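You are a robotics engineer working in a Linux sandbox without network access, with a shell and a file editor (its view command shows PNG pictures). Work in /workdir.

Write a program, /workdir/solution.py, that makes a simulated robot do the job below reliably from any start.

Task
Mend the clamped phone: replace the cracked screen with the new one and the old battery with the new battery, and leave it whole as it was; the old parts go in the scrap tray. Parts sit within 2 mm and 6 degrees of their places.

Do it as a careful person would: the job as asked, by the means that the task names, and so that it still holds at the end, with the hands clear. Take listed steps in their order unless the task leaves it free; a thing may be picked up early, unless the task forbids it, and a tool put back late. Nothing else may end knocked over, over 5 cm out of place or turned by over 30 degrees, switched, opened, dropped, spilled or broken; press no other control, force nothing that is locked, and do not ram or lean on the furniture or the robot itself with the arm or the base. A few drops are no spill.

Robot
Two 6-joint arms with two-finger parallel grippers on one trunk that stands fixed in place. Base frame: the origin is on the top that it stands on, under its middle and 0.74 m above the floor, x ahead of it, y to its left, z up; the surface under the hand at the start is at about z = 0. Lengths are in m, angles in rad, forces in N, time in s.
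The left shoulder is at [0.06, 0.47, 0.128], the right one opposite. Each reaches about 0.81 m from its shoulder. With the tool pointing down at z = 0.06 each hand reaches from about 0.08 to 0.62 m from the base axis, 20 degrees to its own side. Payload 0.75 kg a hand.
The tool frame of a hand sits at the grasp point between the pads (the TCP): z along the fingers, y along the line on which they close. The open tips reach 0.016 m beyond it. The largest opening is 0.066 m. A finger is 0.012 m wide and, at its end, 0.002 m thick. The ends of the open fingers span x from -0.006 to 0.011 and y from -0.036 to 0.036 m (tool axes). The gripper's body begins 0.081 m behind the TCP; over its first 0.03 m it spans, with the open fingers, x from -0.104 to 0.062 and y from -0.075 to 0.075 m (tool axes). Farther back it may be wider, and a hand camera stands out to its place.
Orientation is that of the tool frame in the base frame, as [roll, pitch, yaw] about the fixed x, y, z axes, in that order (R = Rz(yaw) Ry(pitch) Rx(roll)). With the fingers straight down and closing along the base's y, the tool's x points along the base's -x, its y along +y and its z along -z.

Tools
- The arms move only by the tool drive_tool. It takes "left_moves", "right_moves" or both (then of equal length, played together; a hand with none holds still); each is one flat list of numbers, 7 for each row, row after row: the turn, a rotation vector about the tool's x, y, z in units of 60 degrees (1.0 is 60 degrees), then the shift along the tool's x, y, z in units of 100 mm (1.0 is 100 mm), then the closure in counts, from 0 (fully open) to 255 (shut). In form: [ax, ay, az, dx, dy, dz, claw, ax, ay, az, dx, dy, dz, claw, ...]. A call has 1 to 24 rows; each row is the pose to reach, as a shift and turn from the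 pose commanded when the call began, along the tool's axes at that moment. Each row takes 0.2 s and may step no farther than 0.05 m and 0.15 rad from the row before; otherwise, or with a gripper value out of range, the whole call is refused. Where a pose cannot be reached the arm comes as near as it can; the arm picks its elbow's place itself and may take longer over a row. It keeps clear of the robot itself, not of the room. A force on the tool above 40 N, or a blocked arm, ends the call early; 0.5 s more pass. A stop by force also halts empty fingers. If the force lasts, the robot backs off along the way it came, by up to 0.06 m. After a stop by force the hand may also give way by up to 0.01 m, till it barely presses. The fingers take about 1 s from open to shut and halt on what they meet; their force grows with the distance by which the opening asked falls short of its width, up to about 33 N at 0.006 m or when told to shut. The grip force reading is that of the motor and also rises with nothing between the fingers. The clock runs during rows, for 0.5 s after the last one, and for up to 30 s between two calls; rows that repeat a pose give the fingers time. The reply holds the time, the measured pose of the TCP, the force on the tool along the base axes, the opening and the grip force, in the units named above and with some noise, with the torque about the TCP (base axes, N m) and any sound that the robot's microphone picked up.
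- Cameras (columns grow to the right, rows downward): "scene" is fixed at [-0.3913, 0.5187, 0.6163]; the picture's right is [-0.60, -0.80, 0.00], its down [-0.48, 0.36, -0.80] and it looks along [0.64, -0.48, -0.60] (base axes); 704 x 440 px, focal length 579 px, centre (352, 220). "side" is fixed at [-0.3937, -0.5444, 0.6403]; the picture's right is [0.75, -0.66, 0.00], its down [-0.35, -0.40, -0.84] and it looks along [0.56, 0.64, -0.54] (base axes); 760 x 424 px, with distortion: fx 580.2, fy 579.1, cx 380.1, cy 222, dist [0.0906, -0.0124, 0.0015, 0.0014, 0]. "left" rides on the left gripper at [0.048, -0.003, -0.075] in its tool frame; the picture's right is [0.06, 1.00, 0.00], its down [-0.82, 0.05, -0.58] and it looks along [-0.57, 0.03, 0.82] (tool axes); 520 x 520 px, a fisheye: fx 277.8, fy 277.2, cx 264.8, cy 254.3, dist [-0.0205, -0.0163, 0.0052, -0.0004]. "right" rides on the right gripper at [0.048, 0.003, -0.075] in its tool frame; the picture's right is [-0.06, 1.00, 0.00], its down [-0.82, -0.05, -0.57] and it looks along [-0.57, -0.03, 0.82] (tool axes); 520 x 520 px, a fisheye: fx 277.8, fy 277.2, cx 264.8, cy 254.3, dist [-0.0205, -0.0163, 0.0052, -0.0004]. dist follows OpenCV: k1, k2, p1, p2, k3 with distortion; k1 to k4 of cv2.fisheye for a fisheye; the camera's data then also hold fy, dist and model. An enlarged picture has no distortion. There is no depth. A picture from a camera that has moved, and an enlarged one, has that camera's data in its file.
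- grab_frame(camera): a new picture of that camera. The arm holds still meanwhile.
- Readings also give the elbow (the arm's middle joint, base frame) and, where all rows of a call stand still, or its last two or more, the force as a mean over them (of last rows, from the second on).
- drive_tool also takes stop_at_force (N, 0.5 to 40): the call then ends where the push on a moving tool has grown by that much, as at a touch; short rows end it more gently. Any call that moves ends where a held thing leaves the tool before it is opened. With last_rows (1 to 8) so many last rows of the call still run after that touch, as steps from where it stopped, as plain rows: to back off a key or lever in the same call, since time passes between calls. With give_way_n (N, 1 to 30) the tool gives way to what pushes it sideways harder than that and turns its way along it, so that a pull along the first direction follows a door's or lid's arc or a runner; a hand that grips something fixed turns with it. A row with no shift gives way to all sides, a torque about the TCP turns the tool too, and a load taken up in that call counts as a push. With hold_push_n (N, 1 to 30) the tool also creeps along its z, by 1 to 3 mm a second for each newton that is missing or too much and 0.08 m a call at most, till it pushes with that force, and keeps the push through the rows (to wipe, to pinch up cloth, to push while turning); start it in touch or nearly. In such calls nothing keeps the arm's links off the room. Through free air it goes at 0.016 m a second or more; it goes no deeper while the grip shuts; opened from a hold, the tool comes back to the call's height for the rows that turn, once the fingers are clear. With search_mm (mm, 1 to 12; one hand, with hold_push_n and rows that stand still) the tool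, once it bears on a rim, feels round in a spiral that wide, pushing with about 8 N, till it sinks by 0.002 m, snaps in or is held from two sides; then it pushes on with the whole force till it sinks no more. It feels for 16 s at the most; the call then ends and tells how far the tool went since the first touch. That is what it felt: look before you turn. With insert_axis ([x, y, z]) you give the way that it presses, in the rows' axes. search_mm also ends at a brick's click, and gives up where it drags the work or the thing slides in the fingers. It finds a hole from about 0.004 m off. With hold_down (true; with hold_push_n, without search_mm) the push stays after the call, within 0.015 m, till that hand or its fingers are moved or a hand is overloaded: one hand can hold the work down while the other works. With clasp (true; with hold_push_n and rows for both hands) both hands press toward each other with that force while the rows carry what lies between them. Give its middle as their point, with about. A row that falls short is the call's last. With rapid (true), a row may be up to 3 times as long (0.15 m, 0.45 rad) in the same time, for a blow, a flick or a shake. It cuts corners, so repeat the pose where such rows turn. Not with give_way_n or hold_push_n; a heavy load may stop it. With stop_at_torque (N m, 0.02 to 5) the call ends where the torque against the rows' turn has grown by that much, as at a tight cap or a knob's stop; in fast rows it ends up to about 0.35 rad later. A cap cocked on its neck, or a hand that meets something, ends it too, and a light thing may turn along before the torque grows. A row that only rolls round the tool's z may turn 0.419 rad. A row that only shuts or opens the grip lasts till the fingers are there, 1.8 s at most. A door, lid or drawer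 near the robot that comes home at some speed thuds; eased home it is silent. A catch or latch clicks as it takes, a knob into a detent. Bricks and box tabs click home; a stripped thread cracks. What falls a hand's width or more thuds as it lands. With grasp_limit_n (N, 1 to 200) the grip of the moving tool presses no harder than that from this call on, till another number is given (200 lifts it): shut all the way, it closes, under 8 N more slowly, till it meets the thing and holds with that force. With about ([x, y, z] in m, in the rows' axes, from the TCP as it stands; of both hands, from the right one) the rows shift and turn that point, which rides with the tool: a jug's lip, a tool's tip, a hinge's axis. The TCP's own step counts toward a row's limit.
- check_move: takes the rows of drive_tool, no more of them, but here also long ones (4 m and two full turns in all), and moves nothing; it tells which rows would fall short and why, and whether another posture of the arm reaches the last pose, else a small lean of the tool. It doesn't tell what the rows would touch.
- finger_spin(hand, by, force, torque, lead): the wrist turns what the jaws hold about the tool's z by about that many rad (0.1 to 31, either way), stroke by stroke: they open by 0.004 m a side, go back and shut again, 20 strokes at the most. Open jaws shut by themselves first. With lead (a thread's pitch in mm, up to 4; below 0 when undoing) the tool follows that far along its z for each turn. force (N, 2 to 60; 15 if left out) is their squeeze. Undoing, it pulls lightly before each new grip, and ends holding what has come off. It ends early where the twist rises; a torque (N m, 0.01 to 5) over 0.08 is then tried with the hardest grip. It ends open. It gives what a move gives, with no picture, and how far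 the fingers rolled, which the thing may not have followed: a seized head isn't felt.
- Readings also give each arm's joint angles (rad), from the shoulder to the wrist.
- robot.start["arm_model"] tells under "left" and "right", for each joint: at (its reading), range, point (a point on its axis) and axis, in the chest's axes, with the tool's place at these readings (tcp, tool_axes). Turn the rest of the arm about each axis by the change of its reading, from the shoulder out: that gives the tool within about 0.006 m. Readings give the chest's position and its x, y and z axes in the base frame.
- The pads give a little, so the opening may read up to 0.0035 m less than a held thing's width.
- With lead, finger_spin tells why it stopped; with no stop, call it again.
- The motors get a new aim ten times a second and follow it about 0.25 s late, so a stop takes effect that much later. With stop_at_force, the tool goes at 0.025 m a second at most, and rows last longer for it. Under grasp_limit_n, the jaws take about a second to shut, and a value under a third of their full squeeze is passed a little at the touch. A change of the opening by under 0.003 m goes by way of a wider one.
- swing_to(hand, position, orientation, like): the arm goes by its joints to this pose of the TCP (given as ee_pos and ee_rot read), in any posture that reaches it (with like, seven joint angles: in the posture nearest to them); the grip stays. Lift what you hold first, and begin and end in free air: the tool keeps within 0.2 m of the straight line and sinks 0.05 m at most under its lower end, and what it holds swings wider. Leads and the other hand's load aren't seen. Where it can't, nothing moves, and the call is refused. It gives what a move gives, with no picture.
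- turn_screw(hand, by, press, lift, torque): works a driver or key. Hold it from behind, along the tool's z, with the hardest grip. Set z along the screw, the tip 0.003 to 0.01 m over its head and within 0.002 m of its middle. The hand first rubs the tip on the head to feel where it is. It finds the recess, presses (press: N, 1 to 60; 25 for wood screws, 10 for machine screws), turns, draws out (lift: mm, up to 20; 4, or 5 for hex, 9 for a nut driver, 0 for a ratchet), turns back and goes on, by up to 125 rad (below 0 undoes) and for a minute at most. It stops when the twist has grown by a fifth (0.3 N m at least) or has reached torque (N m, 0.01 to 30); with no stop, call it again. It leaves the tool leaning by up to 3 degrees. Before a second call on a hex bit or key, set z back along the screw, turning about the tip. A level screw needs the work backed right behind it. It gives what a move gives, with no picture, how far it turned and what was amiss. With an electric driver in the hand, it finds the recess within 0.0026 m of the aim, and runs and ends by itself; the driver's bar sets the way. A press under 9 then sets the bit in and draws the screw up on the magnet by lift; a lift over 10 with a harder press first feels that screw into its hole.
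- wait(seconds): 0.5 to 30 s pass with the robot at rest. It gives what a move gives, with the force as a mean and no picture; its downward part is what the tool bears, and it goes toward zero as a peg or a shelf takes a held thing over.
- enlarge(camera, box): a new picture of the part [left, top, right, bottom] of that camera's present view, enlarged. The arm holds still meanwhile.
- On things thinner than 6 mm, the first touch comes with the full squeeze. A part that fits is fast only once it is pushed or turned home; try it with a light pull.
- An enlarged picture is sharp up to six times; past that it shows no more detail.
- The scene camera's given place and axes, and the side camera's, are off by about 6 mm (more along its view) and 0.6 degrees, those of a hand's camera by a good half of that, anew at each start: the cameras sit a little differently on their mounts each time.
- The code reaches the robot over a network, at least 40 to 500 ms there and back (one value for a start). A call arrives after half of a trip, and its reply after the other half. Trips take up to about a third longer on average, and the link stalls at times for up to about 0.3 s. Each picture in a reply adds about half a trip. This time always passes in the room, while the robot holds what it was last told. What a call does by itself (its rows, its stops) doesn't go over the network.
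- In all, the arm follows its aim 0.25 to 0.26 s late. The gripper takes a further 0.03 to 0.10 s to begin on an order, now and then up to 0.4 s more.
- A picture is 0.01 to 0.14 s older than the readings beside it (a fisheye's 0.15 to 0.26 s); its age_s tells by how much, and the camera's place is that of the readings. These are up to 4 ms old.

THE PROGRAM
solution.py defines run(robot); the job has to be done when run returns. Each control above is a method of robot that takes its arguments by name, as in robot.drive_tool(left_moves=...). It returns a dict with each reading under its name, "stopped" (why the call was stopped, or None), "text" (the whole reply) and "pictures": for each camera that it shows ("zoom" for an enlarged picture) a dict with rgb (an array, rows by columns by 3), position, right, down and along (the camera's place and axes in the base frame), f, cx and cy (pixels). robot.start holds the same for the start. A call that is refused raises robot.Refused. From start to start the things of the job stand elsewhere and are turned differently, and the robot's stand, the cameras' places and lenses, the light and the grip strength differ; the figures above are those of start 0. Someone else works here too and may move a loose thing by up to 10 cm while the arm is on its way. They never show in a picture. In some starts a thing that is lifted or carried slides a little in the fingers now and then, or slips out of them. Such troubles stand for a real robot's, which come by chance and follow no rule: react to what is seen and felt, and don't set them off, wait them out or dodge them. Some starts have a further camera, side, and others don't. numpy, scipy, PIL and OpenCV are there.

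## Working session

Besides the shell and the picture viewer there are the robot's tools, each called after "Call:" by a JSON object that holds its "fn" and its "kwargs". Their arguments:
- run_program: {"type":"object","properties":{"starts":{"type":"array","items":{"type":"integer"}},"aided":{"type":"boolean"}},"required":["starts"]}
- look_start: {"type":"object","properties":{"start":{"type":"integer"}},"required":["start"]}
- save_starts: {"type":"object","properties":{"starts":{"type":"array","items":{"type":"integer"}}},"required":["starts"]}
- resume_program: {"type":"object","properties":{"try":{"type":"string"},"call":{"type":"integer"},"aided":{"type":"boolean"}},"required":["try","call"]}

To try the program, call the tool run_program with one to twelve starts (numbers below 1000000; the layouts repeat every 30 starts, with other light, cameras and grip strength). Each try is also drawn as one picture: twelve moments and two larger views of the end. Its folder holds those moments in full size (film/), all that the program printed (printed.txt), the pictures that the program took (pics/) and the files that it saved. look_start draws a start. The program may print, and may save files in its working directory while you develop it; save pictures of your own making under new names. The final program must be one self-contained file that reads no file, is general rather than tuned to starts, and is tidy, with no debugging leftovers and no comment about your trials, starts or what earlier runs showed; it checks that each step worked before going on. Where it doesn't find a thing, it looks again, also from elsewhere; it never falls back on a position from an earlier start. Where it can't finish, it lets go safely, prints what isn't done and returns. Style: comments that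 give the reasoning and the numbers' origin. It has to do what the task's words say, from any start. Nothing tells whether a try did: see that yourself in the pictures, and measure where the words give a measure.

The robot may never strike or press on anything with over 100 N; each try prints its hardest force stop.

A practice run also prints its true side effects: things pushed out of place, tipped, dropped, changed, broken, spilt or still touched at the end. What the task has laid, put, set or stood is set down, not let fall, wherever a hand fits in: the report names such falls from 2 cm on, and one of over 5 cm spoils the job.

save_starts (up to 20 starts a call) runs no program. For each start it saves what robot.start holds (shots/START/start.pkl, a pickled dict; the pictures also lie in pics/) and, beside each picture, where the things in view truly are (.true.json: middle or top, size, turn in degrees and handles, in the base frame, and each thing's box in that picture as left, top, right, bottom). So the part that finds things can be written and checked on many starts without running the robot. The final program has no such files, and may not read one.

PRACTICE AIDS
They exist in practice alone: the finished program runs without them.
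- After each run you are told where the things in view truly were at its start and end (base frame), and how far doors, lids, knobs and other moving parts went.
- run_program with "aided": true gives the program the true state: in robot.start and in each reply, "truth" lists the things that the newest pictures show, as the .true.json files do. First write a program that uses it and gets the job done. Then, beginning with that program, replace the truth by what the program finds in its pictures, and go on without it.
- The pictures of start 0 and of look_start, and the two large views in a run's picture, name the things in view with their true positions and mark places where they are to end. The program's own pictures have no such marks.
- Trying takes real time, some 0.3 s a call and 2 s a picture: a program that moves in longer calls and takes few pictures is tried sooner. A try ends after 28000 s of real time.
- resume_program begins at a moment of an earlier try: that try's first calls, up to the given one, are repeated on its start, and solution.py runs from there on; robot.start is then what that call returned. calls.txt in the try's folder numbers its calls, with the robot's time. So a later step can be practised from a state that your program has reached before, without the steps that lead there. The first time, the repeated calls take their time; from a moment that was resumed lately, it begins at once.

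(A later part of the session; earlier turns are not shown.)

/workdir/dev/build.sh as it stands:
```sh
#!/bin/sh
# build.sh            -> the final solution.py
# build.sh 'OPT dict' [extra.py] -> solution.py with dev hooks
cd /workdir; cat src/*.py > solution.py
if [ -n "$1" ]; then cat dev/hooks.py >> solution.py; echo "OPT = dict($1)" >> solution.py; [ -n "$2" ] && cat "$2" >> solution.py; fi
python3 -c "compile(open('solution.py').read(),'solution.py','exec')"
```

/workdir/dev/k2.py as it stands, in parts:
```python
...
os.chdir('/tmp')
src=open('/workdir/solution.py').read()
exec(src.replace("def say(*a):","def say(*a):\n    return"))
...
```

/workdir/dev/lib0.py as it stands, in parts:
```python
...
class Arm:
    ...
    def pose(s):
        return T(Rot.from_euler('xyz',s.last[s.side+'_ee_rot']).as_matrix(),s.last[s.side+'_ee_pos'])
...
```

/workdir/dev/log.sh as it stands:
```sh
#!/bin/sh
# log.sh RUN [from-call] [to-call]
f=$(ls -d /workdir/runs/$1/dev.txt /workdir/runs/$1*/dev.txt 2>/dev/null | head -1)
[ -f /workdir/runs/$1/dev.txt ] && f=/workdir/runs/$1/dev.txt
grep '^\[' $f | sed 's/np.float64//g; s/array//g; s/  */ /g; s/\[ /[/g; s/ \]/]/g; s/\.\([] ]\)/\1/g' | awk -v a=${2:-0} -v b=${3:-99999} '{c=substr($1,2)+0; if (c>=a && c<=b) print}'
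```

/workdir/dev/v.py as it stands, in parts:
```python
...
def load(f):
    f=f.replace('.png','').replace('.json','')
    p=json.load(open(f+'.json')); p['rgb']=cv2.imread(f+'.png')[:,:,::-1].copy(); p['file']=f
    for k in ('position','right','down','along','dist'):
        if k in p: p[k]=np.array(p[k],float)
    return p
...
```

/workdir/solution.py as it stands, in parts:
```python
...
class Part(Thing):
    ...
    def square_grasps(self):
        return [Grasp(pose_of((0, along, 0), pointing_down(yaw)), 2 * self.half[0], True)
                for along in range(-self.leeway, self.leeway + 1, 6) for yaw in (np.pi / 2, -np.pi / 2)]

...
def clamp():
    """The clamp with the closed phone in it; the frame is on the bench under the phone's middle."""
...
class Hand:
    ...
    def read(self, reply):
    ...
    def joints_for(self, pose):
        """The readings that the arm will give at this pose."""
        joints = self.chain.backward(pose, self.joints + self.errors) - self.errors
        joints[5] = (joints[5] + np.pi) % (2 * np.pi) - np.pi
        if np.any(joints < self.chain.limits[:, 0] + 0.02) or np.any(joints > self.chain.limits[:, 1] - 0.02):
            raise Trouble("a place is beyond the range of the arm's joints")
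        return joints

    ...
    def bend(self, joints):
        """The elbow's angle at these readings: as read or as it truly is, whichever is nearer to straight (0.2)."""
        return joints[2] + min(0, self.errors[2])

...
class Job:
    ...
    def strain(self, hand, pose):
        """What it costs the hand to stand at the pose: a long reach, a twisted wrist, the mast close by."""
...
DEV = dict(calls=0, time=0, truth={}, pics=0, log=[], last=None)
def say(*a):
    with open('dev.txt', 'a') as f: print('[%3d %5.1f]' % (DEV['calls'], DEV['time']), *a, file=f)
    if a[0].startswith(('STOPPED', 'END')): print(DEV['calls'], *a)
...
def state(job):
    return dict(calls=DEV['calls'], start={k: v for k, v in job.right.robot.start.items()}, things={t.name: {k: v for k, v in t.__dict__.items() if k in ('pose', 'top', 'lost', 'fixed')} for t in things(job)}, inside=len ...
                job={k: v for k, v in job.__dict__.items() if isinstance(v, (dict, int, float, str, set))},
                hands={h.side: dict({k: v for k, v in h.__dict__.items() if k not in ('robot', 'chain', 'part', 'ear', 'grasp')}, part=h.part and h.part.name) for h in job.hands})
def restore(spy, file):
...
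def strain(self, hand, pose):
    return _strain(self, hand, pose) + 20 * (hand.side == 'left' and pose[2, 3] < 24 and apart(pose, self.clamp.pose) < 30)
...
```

```bash
cd /workdir; dev/log.sh 063_start89 | head -60 | cut -c1-200; tail -8 solution.py
```

```text
[218 0.0] ==== STEP 6 put in the new battery
[218 0.0] off_seat 291.65
[218 0.0] grasp new battery left square at [0 0] width 34.0 rise 0.0 depth 4.0
[219 300.7] glide right [316 -313 115] j6 -0.96 [2.14 -0.68 2.34] [-0.2 -0.1 0.2]
[220 305.3] glide right [312 -309 115] j6 0.56 [1.8 -0.71 0.82] [0 0.3 -0.1]
[221 307.5] glide right [280 -340 180] j6 0.56 [0.33 0.4 1.49] [0.1 0.2 -0.2]
[222 310.1] glide left [347 272 112] j6 0.52 [0.59 -0.84 -0.62] [0.1 -0 0]
[223 314.5] glide left [350 268 112] j6 1.99 [1.29 -0.83 -0.43] [0.4 0.3 0.1]
[224 317.1] glide left [414 201 45] j6 1.99 [-2.4 1.09 -1] [-0.1 -0.2 0.1]
[225 318.4] open left 40.0 -> 40.1 0.1
[228 319.5] follow new battery 1.00 moved [1.37 0.89 -2.29] [0.4 4.7 0.3] in clamp [122.97 246.24 17.59] [0.5 -1.4 -15.6]
[228 319.5] grasp new battery left square at [0 0] width 34.0 rise 0.0 depth 4.0
[229 321.9] glide left [416 202 26] j6 1.97 [0.87 2.7 -0.64] [-0.3 0 0.1]
[232 322.9] follow new battery 0.95 moved [-0.35 -0.01 -0.53] [0.2 0.5 0] in clamp [122.64 246.32 17.05] [0.7 -0.9 -15.6]
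[237 331.3] settle left 5 [-0.04 -0.27 -0.71] [-0.1 0.1 -0.2]
[240 332.4] follow new battery 0.97 moved [0.11 -0.04 -0.06] [-0.1 0.1 -0] in clamp [122.74 246.25 16.99] [0.6 -0.9 -15.6]
[242 335.9] touch left 2 [0.3 -0.57 0.44] [0 0.1 -0.1]
[245 337.0] follow new battery 0.96 moved [-0.27 0 0.27] [0 0.1 -0] in clamp [122.48 246.32 17.25] [0.7 -0.7 -15.7]
[246 338.5] open left 0 -> 32.6 28.5
[247 342.1] glide left [416 201 44] j6 1.96 [0.91 0.06 0.99] [0.1 0.1 -0.2]
[251 344.3] follow new battery 1.00 moved [-0.04 0.03 0.12] [-0.1 -0 -0.2] in clamp [123.26 245.11 48.12] [-0.3 -0.2 -15.4]
[251 344.3] hold [-0.04 0.23 4.63] [-0 0.1 -0.2]
[252 348.7] glide left [295 -57 41] j6 2.74 [1.83 2.58 1.61] [-0.2 0 0.2]
[255 349.7] follow clamp 0.97 moved [0.14 0.61 -0.39] [-0.1 -0.5 -0.1] 
[255 349.7] follow new battery 0.95 moved [0 0.39 -0.42] [0 -0 -0] in clamp [-2.25 -13.16 44.35] [-0 0.6 -0.1]
[255 349.7] hold [-0.04 0.63 4.21] [0 0.1 -0.2]
[256 352.2] settle left 1 [0.74 -0.14 -0.12] [0 0.2 0]
[259 353.2] follow clamp 0.98 moved [0.04 -0.14 -0.1] [-0 0.1 0] 
[259 353.2] follow new battery 0.92 moved [-0.1 0.16 -0.12] [-0.1 0.2 -0] in clamp [-0.04 -11.47 31.52] [-0.4 0.1 -0.1]
[259 353.2] hold [-0.15 0.79 4.09] [-0 0.3 -0.2]
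[269 369.6] settle left 10 [1.45 -0.75 -0.84] [0.2 0.4 0.1]
[272 370.7] follow clamp 0.98 moved [0.21 -0.06 0.14] [0 -0 -0] 
[272 370.7] follow new battery 0.91 moved [0.03 0.07 -0.12] [0.1 -0 0] in clamp [0.57 -12.27 28.78] [-0.3 -0.2 -0]
[272 370.7] hold [-0.11 0.87 3.97] [0.1 0.3 -0.2]
[276 377.5] settle left 4 [0.2 0.13 0.61] [-0.1 -0.1 -0]
[280 379.6] follow clamp 0.98 moved [0.02 0.24 0.04] [-0 0 0.1] 
[280 379.6] follow new battery 0.92 moved [-0.02 0.02 -0.04] [-0 0.2 0] in clamp [-0.09 -11.76 27.83] [0 0.3 -0]
[280 379.6] hold [-0.14 0.89 3.93] [0.1 0.5 -0.2]
[285 388.1] settle left 5 [-0.41 0.03 0.53] [0 -0 0.1]
[289 390.2] follow clamp 0.99 moved [-0.24 -0.22 -0.07] [-0.1 0 -0] 
[289 390.2] follow new battery 0.89 moved [0.03 -0.5 0.2] [0.5 -0 0] in clamp [0.35 -11.13 28.35] [0.4 -0.1 -0.1]
[289 390.2] hold [-0.1 0.39 4.13] [0.5 0.5 -0.2]
[292 395.7] push 3 tip [0.07 -11.68 21.28] [[-1.1, 2.7, 4.7] 32.599999999999994
[293 396.9] open left 40.0 -> 39.2 0.0
[294 399.0] glide left [297 -57 50] j6 2.74 [1.29 -0.39 -1.64] [0.1 0.5 -0.1]
[298 401.2] follow clamp 0.97 moved [0.06 0.27 -0.25] [0.2 -0 -0] 
[298 401.2] follow new battery 0.99 moved [-0.02 0.33 -0.13] [0.5 -0.1 0.3] in clamp [-0.08 -10.9 25.27] [0.2 -0 0.3]
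[298 401.2] off_seat 0.51
[298 401.2] errors [([1., -17., 29., 6., -41., -37]), ([-31., 7., -25., 78., 20., -9])] shortfall [[[0.3, -0.9, 3.3, 0.1, -0.0, 0.0], [-1.2, -0.8, 0.1, 0.1, -2.1, 0.0]], [[0.7, -1.6, 1.5, 0.0, -1.1, 0
[299 405.1] glide left [289 141 116] j6 2.74 [-1.18 0.93 1.14] [-0 -0 0.2]
[301 411.7] glide left [285 147 116] j6 0.53 [0.67 -0.22 0.21] [0.1 0.1 -0.1]
[302 415.1] glide left [280 340 180] j6 0.53 [0.99 0.93 -0.09] [0.1 -0.1 0.2]
[302 415.1] END cpu 4
        say('END cpu %.0f' % (_time.process_time() - t0))
OPT = dict(draw=1,draw_below=0.8,auto=['060_start89/state6_218']+[f[14:-4] for f in __import__('glob').glob('/workdir/runs/060_start[89][85]/state6_*')+__import__('glob').glob('/workdir/runs/056_start82/state6_*')])

_strain = Job.strain
def strain(self, hand, pose):
    return _strain(self, hand, pose) + 20 * (hand.side == 'left' and pose[2, 3] < 24 and apart(pose, self.clamp.pose) < 30)
Job.strain = strain
wrap(Job, 'free_spot', lambda j, n, out, *a: say('  SPOT', out[:3, 3].round(), [h.side for h in a[1]], [round(h.reach(out[:3, 3])) for h in j.hands]))
```

```bash
cd /workdir; dev/log.sh 062_start89 | head -100 | cut -c1-200
```

```text
[218 0.0] ==== STEP 6 put in the new battery
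[218 0.0] off_seat 291.65
[218 0.0] grasp new battery left square at [0 0] width 34.0 rise 0.0 depth 4.0
[219 300.8] glide right [316 -313 115] j6 -0.96 [1.85 -0.69 2.53] [-0.1 -0 0.3]
[220 305.4] glide right [312 -309 115] j6 0.55 [1.67 -0.14 0.82] [0.1 0.3 -0.4]
[221 307.5] glide right [280 -340 180] j6 0.56 [0.52 -0 2] [0.1 0.1 -0.1]
[222 310.1] glide left [347 272 112] j6 0.52 [0.89 -0.76 -1.21] [0.1 -0.1 0.1]
[223 314.5] glide left [350 268 112] j6 1.99 [1.11 -0.36 0.6] [0 0.1 0.2]
[224 317.1] glide left [414 201 45] j6 1.99 [-2.17 -1.08 -0.98] [0.1 0.2 -0]
[225 318.5] open left 40.0 -> 39.9 0.0
[228 319.6] follow new battery 1.00 moved [1.59 0.85 -2.54] [0.4 4.8 0.3] in clamp [123.19 246.14 17.37] [0.4 -1.4 -15.6]
[228 319.6] grasp new battery left square at [0 0] width 34.0 rise 0.0 depth 4.0
[229 321.6] glide left [416 202 25] j6 1.97 [-0.2 2.22 -0.63] [-0.1 -0 0.1]
[232 322.7] follow new battery 0.98 moved [-0.42 -0.02 -0.13] [0.2 0.5 -0] in clamp [122.79 246.23 17.22] [0.7 -0.9 -15.6]
[235 327.8] settle left 3 [0.53 -0.28 -0.1] [0.1 -0 -0]
[238 328.8] follow new battery 0.96 moved [-0.18 -0.08 -0.19] [0.1 0.1 0] in clamp [122.6 246.21 17.03] [0.8 -0.8 -15.6]
[241 333.9] touch left 3 [0.77 -1.85 -1.17] [0.3 0.1 -0.1]
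[244 335.0] follow new battery 0.98 moved [0.02 0.1 0.06] [0 -0 -0.1] in clamp [122.64 246.3 17.09] [0.8 -0.9 -15.7]
[246 338.6] touch left 2 [0.05 0.31 0.47] [-0.1 0 -0.1]
[249 339.6] follow new battery 0.93 moved [0.15 -0.06 0.08] [-0.1 -0 0] in clamp [122.77 246.19 17.17] [0.7 -0.8 -15.6]
[250 341.2] open left 0 -> 32.6 28.0
[251 344.9] glide left [415 202 45] j6 1.96 [1.92 -0.83 -0.43] [0.2 0.1 -0.2]
[255 347.1] follow new battery 1.00 moved [-0.05 0.21 0.1] [-0.1 0.1 -0.2] in clamp [122.25 244.52 49.62] [-0.2 0 -15.6]
[255 347.1] hold [-0.05 0.01 4.47] [-0.2 0 -0.2]
[256 351.5] glide left [295 -57 42] j6 2.74 [1.59 -0.49 -0.21] [0.1 0.4 0.1]
[260 353.7] follow clamp 0.97 moved [-0.05 0.89 -0.52] [-0.1 -0.3 -0.1] 
[260 353.7] follow new battery 0.93 moved [-0.08 0.4 -0.44] [0 -0.2 -0.1] in clamp [0.73 -13.02 46.07] [-0.3 0.1 -0.1]
[260 353.7] hold [-0.13 0.41 4.03] [-0.2 -0.1 -0.3]
[264 360.6] settle left 4 [0.21 -0.14 -0.66] [0 0.4 -0.1]
[267 361.6] follow clamp 0.98 moved [0.28 -0.44 0.13] [-0.1 -0 -0] 
[267 361.6] follow new battery 0.91 moved [-0.01 -0.29 0.13] [0.4 0.1 -0] in clamp [-0.13 -11.16 32.05] [0.1 0.1 0.1]
[267 361.6] hold [-0.14 0.12 4.16] [0.2 0 -0.3]
[277 378.1] settle left 10 [1.85 -0.19 -1.89] [0.1 0.5 -0]
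[280 379.2] follow clamp 0.98 moved [0.04 0.09 -0.14] [0 -0.1 -0] 
[280 379.2] follow new battery 0.87 moved [-0.01 0.48 -0.23] [-0.5 0.2 0] in clamp [0.21 -12.31 29.99] [-1.1 0.2 0.1]
[280 379.2] hold [-0.15 0.6 3.93] [-0.3 0.2 -0.3]
[282 382.8] settle left 2 [0.23 0.23 0.43] [0.1 0.1 0.1]
[286 385.0] follow clamp 0.99 moved [-0.2 -0.03 0.04] [0.1 0.1 -0] 
[286 385.0] follow new battery 0.94 moved [-0.07 -0 -0.02] [0 0.2 0] in clamp [-0.23 -10.87 27.31] [-0.1 0 -0.1]
[286 385.0] hold [-0.21 0.6 3.91] [-0.3 0.4 -0.3]
[288 389.1] push 3 tip [-0.04 -11.93 21.22] [[3.5, -8.1, 10.2] 32.599999999999994
[289 390.3] open left 40.0 -> 39.2 0.1
[290 392.5] glide left [297 -56 50] j6 2.74 [0.78 -0.31 -2.67] [0.2 0.3 -0]
[293 393.5] follow clamp 0.96 moved [0.05 0.17 0.16] [0 0 -0.1] 
[293 393.5] follow new battery 0.98 moved [0.45 0.2 0.01] [-0.1 -0.1 -0] in clamp [0.17 -11.13 25.14] [-0.3 -0.1 -0]
[293 393.5] off_seat 0.42
[293 393.5] errors [([1., -17., 29., 6., -41., -37]), ([-31., 8., -27., 78., 21., -7])] shortfall [[[0.3, -0.9, 3.3, 0.1, -0.0, 0.0], [-1.2, -0.8, 0.1, 0.1, -2.1, 0.0]], [[0.4, -0.2, 3.8, 0.1, 3.6, 0.
[294 397.6] glide left [290 141 116] j6 2.75 [0.06 2.7 0.63] [-0.1 -0.2 0.1]
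[296 404.2] glide left [285 147 116] j6 0.53 [-0.08 -0.31 1.02] [0.2 -0 -0.1]
[297 407.6] glide left [280 340 180] j6 0.53 [1.62 0.04 2.4] [-0.2 0.3 0.1]
[297 407.6] END cpu 4
```

```bash
cd /workdir; sed -i 's/pose\[2, 3\] < 24/pose[2, 3] < 31/' dev/k4.py; dev/build.sh "draw=1,draw_below=0.8,more=4,auto=['060_start89/state6_218','060_start88/state6_262','060_start95/state6_207','056_start82/state6_212']" dev/k4.py; ls runs/060_start8[89]/state6* runs/060_start95/state6* runs/056_start82/state6*
```

```text
runs/056_start82/state6_212.pkl
runs/060_start88/state6_262.pkl
runs/060_start89/state6_218.pkl
runs/060_start89/state6_346.pkl
runs/060_start95/state6_207.pkl
```

Call:
{"fn": "resume_program", "kwargs": {"try": "060_start89", "call": 218, "aided": true}}

```text
start 89: the program ran to its end; ended at 923 s after 346 calls; force stops 0; side effects: none; picture: runs/064_start89/film.png
truly, at the start (base frame, m): new battery middle [0.415, 0.212, 0.014], turned -106.0 degrees; new screen middle [0.125, 0.03, 0.003], turned -121.0 degrees; cracked screen middle [0.293, -0.04, 0.027], turned -90.0 degrees; scrap top [0.318, -0.285, 0.004], turned -90.0 degrees; parts board middle [0.375, 0.224, 0.006], turned -106.0 degrees; scrap tray middle [0.318, -0.285, 0.012], turned -90.0 degrees; parts board middle [0.433, -0.04, 0.006], turned -90.0 degrees; leaflet middle [0.622, -0.015, 0.133], turned -87.0 degrees; earpiece middle [0.325, 0.47, 0.007], turned -90.0 degrees; key mat middle [0.261, 0.475, 0.015], turned -90.0 degrees
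truly, at the end (base frame, m): new battery middle [0.415, 0.212, 0.014], turned -106.0 degrees; connector bracket middle [0.196, -0.027, 0.002], turned -90.0 degrees; coil plate middle [0.197, -0.099, 0.002], turned -90.0 degrees; new screen middle [0.125, 0.03, 0.003], turned -121.0 degrees; cracked screen middle [0.297, -0.285, 0.007], turned -89.0 degrees; old battery middle [0.352, -0.277, 0.006], turned -90.0 degrees; scrap top [0.318, -0.285, 0.004], turned -90.0 degrees; scrap tray middle [0.318, -0.285, 0.012], turned -90.0 degrees; key mat middle [0.261, 0.475, 0.015], turned -90.0 degrees; earpiece middle [0.325, 0.47, 0.007], turned -90.0 degrees; parts board middle [0.375, 0.224, 0.006], turned -106.0 degrees; parts board middle [0.323, 0.515, 0.006], turned -90.0 degrees; front shell middle [0.386, 0.515, 0.011], turned -90.0 degrees; small display middle [0.261, 0.56, 0.014], turned -90.0 degrees; display window middle [0.325, 0.555, 0.013], turned -90.0 degrees; parts board middle [0.433, -0.04, 0.006], turned -90.0 degrees
/workdir/runs/060_start89/state6_218.pkl 0.01113309316455512
Trying again: the bench has no room for the new battery.
Trying again: the bench has no room for the new battery.
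Trying again: the bench has no room for the new battery.
Trying again: the bench has no room for the new battery.
Trying again: the bench has no room for the new battery.
Trying again: the bench has no room for the new battery.
Trying again: the bench has no room for the new battery.
Trying again: the bench has no room for the new battery.
Trying again: the bench has no room for the new battery.
Trying again: the bench has no room for the new battery.
Trying again: the bench has no room for the new battery.
Trying again: the bench has no room for the new battery.
Not done: put in the new battery; put back the bracket; put back the coil plate; put on the new screen; see that the old parts are still in the tray.
564 END cpu 64
```

```bash
cd /workdir; dev/build.sh 'draw=0'; cat > dev/k5.py <<'EOF'
import sys,time,pickle,os,glob
os.chdir('/tmp')
src=open('/workdir/solution.py').read()
exec(src.replace("def say(*a):","def say(*a):\n    return"))
for f in sorted(glob.glob('/workdir/runs/0[4-6]*/state[679]_*.pkl')):
    S=pickle.load(open(f,'rb'))
    c=S['things']['clamp']['pose']
    if c is None or not (c[0,3]>270 and (c[1,3]<-15 or c[1,3]>35)): continue
    if 'state7' in f and 0: continue
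    class Fake:
        Refused=KeyError; start=S['start']
    try: job=JOB=restore(Fake(),f)
    except Exception as e: continue
    out=[]
    for part in (job.new_battery,job.new_screen):
        seat=job.clamp.pose@part.seat
        for h in job.hands:
            best=min(((job.strain(h,seat@g.pose),g) for g in part.square_grasps() if g.pose[1,3]==0),key=cost_of)
            try: b=h.bend(h.joints_for(seat@best[1].pose))
            except Trouble: b=0
            out.append('%s %.1f b%.2f'%(h.side[0],best[0],b))
    print(f[14:-4],c[:2,3].round(),out)
EOF
python3 dev/k5.py | awk '{print}' | cut -c1-150 | head -90
```

```text
040_start14/state7_587 [296. -37.] ['r 5.4 b1.40', 'l 8.3 b0.79', 'r 5.5 b1.33', 'l 6.1 b0.81']
042_start14/state9_1018 [296. -37.] ['r 5.4 b1.40', 'l 8.3 b0.79', 'r 5.5 b1.33', 'l 6.1 b0.81']
042_start14/state9_1061 [296. -37.] ['r 5.4 b1.40', 'l 8.3 b0.79', 'r 5.5 b1.33', 'l 6.1 b0.80']
042_start14/state9_780 [296. -37.] ['r 5.4 b1.40', 'l 8.3 b0.79', 'r 5.5 b1.33', 'l 6.1 b0.81']
042_start14/state9_811 [296. -37.] ['r 5.4 b1.40', 'l 8.3 b0.79', 'r 5.5 b1.33', 'l 6.1 b0.81']
042_start14/state9_878 [296. -37.] ['r 5.4 b1.40', 'l 8.3 b0.80', 'r 5.5 b1.33', 'l 6.1 b0.81']
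042_start14/state9_887 [296. -37.] ['r 5.4 b1.40', 'l 8.3 b0.80', 'r 5.4 b1.33', 'l 6.1 b0.81']
042_start14/state9_933 [296. -37.] ['r 5.4 b1.40', 'l 8.3 b0.80', 'r 5.5 b1.33', 'l 6.1 b0.81']
042_start14/state9_976 [296. -37.] ['r 5.4 b1.40', 'l 8.3 b0.79', 'r 5.5 b1.33', 'l 6.1 b0.80']
045_start14/state9_780 [296. -37.] ['r 5.4 b1.40', 'l 8.3 b0.79', 'r 5.5 b1.33', 'l 6.1 b0.81']
045_start14/state9_788 [296. -37.] ['r 5.4 b1.40', 'l 8.3 b0.79', 'r 5.5 b1.33', 'l 6.1 b0.81']
046_start14/state9_1002 [296. -37.] ['r 5.4 b1.40', 'l 8.3 b0.79', 'r 5.4 b1.33', 'l 6.1 b0.81']
046_start14/state9_1044 [296. -37.] ['r 5.4 b1.40', 'l 8.3 b0.79', 'r 5.4 b1.33', 'l 6.1 b0.81']
046_start14/state9_1084 [296. -37.] ['r 5.4 b1.40', 'l 8.3 b0.79', 'r 5.4 b1.33', 'l 6.1 b0.81']
046_start14/state9_811 [296. -37.] ['r 5.4 b1.40', 'l 8.3 b0.79', 'r 5.5 b1.33', 'l 6.1 b0.81']
046_start14/state9_860 [296. -37.] ['r 5.4 b1.40', 'l 8.3 b0.79', 'r 5.4 b1.33', 'l 6.1 b0.81']
046_start14/state9_905 [296. -37.] ['r 5.4 b1.40', 'l 8.3 b0.79', 'r 5.4 b1.33', 'l 6.1 b0.81']
046_start14/state9_947 [296. -37.] ['r 5.4 b1.40', 'l 8.3 b0.79', 'r 5.4 b1.33', 'l 6.1 b0.81']
046_start14/state9_973 [296. -37.] ['r 5.4 b1.40', 'l 8.3 b0.79', 'r 5.5 b1.33', 'l 6.1 b0.81']
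048_start14/state9_811 [296. -37.] ['r 5.4 b1.40', 'l 8.3 b0.79', 'r 5.5 b1.33', 'l 6.1 b0.81']
048_start14/state9_874 [296. -37.] ['r 5.4 b1.40', 'l 8.3 b0.79', 'r 5.4 b1.33', 'l 6.1 b0.81']
049_start34/state6_350 [290.  68.] ['r 9.7 b0.76', 'l 5.2 b1.42', 'r 18.5 b0.61', 'l 5.1 b1.47']
049_start34/state7_417 [290.  68.] ['r 9.7 b0.76', 'l 5.2 b1.41', 'r 18.5 b0.61', 'l 5.1 b1.46']
049_start34/state9_526 [290.  68.] ['r 9.7 b0.76', 'l 5.2 b1.41', 'r 18.5 b0.61', 'l 5.1 b1.45']
049_start34/state9_559 [290.  68.] ['r 9.7 b0.76', 'l 5.2 b1.41', 'r 18.5 b0.61', 'l 5.1 b1.45']
049_start35/state6_221 [297. -42.] ['r 5.3 b1.42', 'l 10.7 b0.74', 'r 5.3 b1.36', 'l 7.4 b0.76']
049_start35/state7_281 [297. -42.] ['r 5.3 b1.42', 'l 9.2 b0.77', 'r 5.3 b1.36', 'l 6.0 b0.78']
049_start35/state9_379 [297. -42.] ['r 5.3 b1.42', 'l 9.2 b0.77', 'r 5.4 b1.36', 'l 6.0 b0.78']
049_start43/state6_226 [294.  58.] ['r 8.4 b0.79', 'l 5.3 b1.39', 'r 15.5 b0.66', 'l 5.2 b1.44']
049_start43/state7_281 [294.  58.] ['r 8.4 b0.79', 'l 5.3 b1.40', 'r 15.5 b0.66', 'l 5.3 b1.45']
049_start43/state9_383 [294.  58.] ['r 8.4 b0.79', 'l 5.3 b1.40', 'r 15.5 b0.66', 'l 5.3 b1.45']
049_start44/state6_232 [296. -37.] ['r 5.4 b1.40', 'l 8.6 b0.78', 'r 5.5 b1.34', 'l 6.1 b0.79']
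049_start44/state7_291 [296. -37.] ['r 5.4 b1.40', 'l 8.9 b0.77', 'r 5.5 b1.34', 'l 6.1 b0.78']
049_start44/state9_399 [296. -37.] ['r 5.4 b1.40', 'l 8.9 b0.77', 'r 5.5 b1.34', 'l 6.1 b0.78']
049_start46/state6_277 [288.  54.] ['r 8.4 b0.79', 'l 5.3 b1.40', 'r 14.5 b0.68', 'l 5.2 b1.44']
049_start46/state7_355 [288.  54.] ['r 8.4 b0.79', 'l 5.3 b1.40', 'r 14.5 b0.68', 'l 5.2 b1.44']
049_start46/state9_465 [288.  54.] ['r 8.4 b0.79', 'l 5.3 b1.40', 'r 14.5 b0.68', 'l 5.2 b1.44']
049_start46/state9_474 [288.  54.] ['r 8.4 b0.79', 'l 5.3 b1.40', 'r 14.5 b0.68', 'l 5.2 b1.44']
049_start59/state6_228 [294. -46.] ['r 5.2 b1.41', 'l 10.7 b0.74', 'r 5.3 b1.35', 'l 7.5 b0.76']
049_start59/state7_289 [294. -46.] ['r 5.2 b1.41', 'l 10.7 b0.74', 'r 5.3 b1.35', 'l 7.5 b0.76']
049_start59/state9_400 [294. -46.] ['r 5.2 b1.41', 'l 10.7 b0.74', 'r 5.3 b1.35', 'l 7.5 b0.76']
050_start48/state6_234 [291.  57.] ['r 8.4 b0.81', 'l 5.3 b1.40', 'r 13.8 b0.69', 'l 5.2 b1.45']
050_start48/state7_289 [291.  57.] ['r 8.4 b0.81', 'l 5.3 b1.40', 'r 13.8 b0.69', 'l 5.2 b1.45']
050_start48/state9_412 [291.  57.] ['r 8.4 b0.81', 'l 5.3 b1.40', 'r 13.8 b0.69', 'l 5.2 b1.45']
051_start50/state6_390 [292.  65.] ['r 8.5 b0.78', 'l 5.2 b1.40', 'r 17.0 b0.64', 'l 5.1 b1.45']
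051_start50/state7_458 [292.  65.] ['r 8.5 b0.78', 'l 5.2 b1.40', 'r 17.0 b0.64', 'l 5.2 b1.45']
051_start50/state9_565 [292.  65.] ['r 8.5 b0.78', 'l 5.2 b1.40', 'r 17.0 b0.64', 'l 5.2 b1.45']
051_start52/state6_238 [293. -37.] ['r 5.4 b1.40', 'l 8.4 b0.81', 'r 5.5 b1.34', 'l 6.0 b0.82']
051_start52/state7_299 [293. -37.] ['r 5.4 b1.40', 'l 8.4 b0.79', 'r 5.5 b1.34', 'l 6.0 b0.81']
051_start52/state9_396 [293. -37.] ['r 5.4 b1.40', 'l 8.4 b0.79', 'r 5.5 b1.34', 'l 6.0 b0.81']
051_start56/state6_216 [297. -37.] ['r 5.4 b1.39', 'l 9.4 b0.76', 'r 5.5 b1.33', 'l 6.3 b0.78']
051_start56/state7_278 [297. -37.] ['r 5.4 b1.39', 'l 9.4 b0.76', 'r 5.5 b1.33', 'l 6.4 b0.77']
051_start56/state9_385 [297. -37.] ['r 5.4 b1.39', 'l 9.4 b0.76', 'r 5.5 b1.33', 'l 6.4 b0.77']
051_start58/state6_228 [288. -46.] ['r 5.1 b1.44', 'l 8.9 b0.77', 'r 5.2 b1.38', 'l 6.1 b0.79']
051_start58/state7_293 [288. -46.] ['r 5.1 b1.44', 'l 8.9 b0.77', 'r 5.2 b1.38', 'l 6.1 b0.79']
051_start58/state9_403 [288. -46.] ['r 5.1 b1.44', 'l 8.9 b0.77', 'r 5.2 b1.38', 'l 6.1 b0.79']
051_start58/state9_418 [288. -46.] ['r 5.1 b1.44', 'l 8.9 b0.77', 'r 5.2 b1.38', 'l 6.1 b0.79']
052_start64/state6_458 [290.  68.] ['r 9.6 b0.76', 'l 5.2 b1.43', 'r 18.5 b0.61', 'l 5.1 b1.47']
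052_start64/state6_494 [290.  68.] ['r 9.6 b0.76', 'l 5.2 b1.43', 'r 18.5 b0.61', 'l 5.1 b1.47']
052_start64/state7_554 [290.  68.] ['r 9.6 b0.76', 'l 5.2 b1.42', 'r 18.5 b0.61', 'l 5.1 b1.47']
052_start64/state7_591 [290.  68.] ['r 9.6 b0.76', 'l 5.2 b1.42', 'r 18.5 b0.61', 'l 5.1 b1.47']
052_start64/state9_740 [290.  68.] ['r 9.6 b0.76', 'l 5.2 b1.42', 'r 18.5 b0.61', 'l 5.1 b1.46']
052_start64/state9_769 [290.  68.] ['r 9.6 b0.76', 'l 5.2 b1.42', 'r 18.5 b0.61', 'l 5.1 b1.46']
056_start80/state6_254 [293.  65.] ['r 8.6 b0.78', 'l 5.2 b1.41', 'r 17.0 b0.64', 'l 5.2 b1.46']
056_start80/state7_312 [293.  65.] ['r 8.6 b0.78', 'l 5.2 b1.40', 'r 17.0 b0.64', 'l 5.2 b1.45']
056_start80/state9_438 [293.  65.] ['r 8.6 b0.78', 'l 5.2 b1.40', 'r 17.0 b0.64', 'l 5.2 b1.45']
056_start82/state6_212 [293. -37.] ['r 5.4 b1.40', 'l 8.4 b0.80', 'r 5.5 b1.34', 'l 6.0 b0.82']
056_start82/state7_296 [293. -37.] ['r 5.4 b1.40', 'l 8.4 b0.80', 'r 5.5 b1.34', 'l 6.0 b0.81']
056_start82/state7_310 [293. -37.] ['r 5.4 b1.40', 'l 8.4 b0.80', 'r 5.5 b1.34', 'l 6.0 b0.81']
056_start82/state9_427 [293. -37.] ['r 5.4 b1.40', 'l 8.4 b0.83', 'r 5.5 b1.34', 'l 6.0 b0.84']
056_start86/state6_240 [297. -37.] ['r 5.4 b1.39', 'l 9.6 b0.76', 'r 5.5 b1.33', 'l 6.5 b0.77']
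056_start86/state7_308 [297. -37.] ['r 5.4 b1.39', 'l 8.4 b0.78', 'r 5.5 b1.33', 'l 6.0 b0.79']
056_start86/state9_405 [297. -37.] ['r 5.4 b1.39', 'l 8.4 b0.78', 'r 5.5 b1.33', 'l 6.0 b0.79']
060_start88/state6_262 [288. -46.] ['r 5.1 b1.44', 'l 8.9 b0.77', 'r 5.2 b1.38', 'l 6.1 b0.79']
060_start88/state7_339 [288. -46.] ['r 5.1 b1.44', 'l 8.9 b0.77', 'r 5.2 b1.38', 'l 6.1 b0.79']
060_start88/state9_447 [288. -46.] ['r 5.1 b1.44', 'l 8.9 b0.77', 'r 5.2 b1.38', 'l 6.1 b0.79']
060_start89/state6_218 [295. -46.] ['r 5.2 b1.41', 'l 10.9 b0.74', 'r 5.3 b1.35', 'l 7.6 b0.75']
060_start89/state6_346 [295. -46.] ['r 5.2 b1.41', 'l 10.9 b0.74', 'r 5.3 b1.35', 'l 7.6 b0.75']
060_start89/state7_346 [295. -46.] ['r 5.2 b1.41', 'l 10.9 b0.74', 'r 5.3 b1.35', 'l 7.6 b0.75']
060_start89/state9_465 [295. -46.] ['r 5.2 b1.41', 'l 10.9 b0.74', 'r 5.3 b1.35', 'l 7.6 b0.75']
060_start94/state6_557 [291.  68.] ['r 9.9 b0.76', 'l 5.2 b1.43', 'r 18.9 b0.61', 'l 5.1 b1.47']
060_start94/state7_610 [291.  68.] ['r 9.9 b0.76', 'l 5.2 b1.42', 'r 18.9 b0.61', 'l 5.1 b1.46']
060_start94/state9_715 [291.  68.] ['r 9.9 b0.76', 'l 5.2 b1.41', 'r 18.9 b0.61', 'l 5.1 b1.46']
060_start95/state6_207 [297. -42.] ['r 5.3 b1.42', 'l 10.2 b0.75', 'r 5.3 b1.36', 'l 7.0 b0.76']
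060_start95/state7_256 [297. -42.] ['r 5.3 b1.42', 'l 10.3 b0.75', 'r 5.3 b1.36', 'l 7.1 b0.76']
060_start95/state9_364 [297. -42.] ['r 5.3 b1.42', 'l 10.3 b0.75', 'r 5.3 b1.36', 'l 7.1 b0.76']
062_start89/state6_218 [295. -46.] ['r 5.2 b1.41', 'l 10.9 b0.74', 'r 5.3 b1.35', 'l 7.6 b0.75']
063_start89/state6_218 [295. -46.] ['r 5.2 b1.41', 'l 10.9 b0.74', 'r 5.3 b1.35', 'l 7.6 b0.75']
064_start89/state6_218 [295. -46.] ['r 5.2 b1.41', 'l 10.9 b0.74', 'r 5.3 b1.35', 'l 7.6 b0.75']
064_start89/state6_248 [295. -46.] ['r 5.2 b1.41', 'l 10.9 b0.74', 'r 5.3 b1.35', 'l 7.6 b0.75']
```

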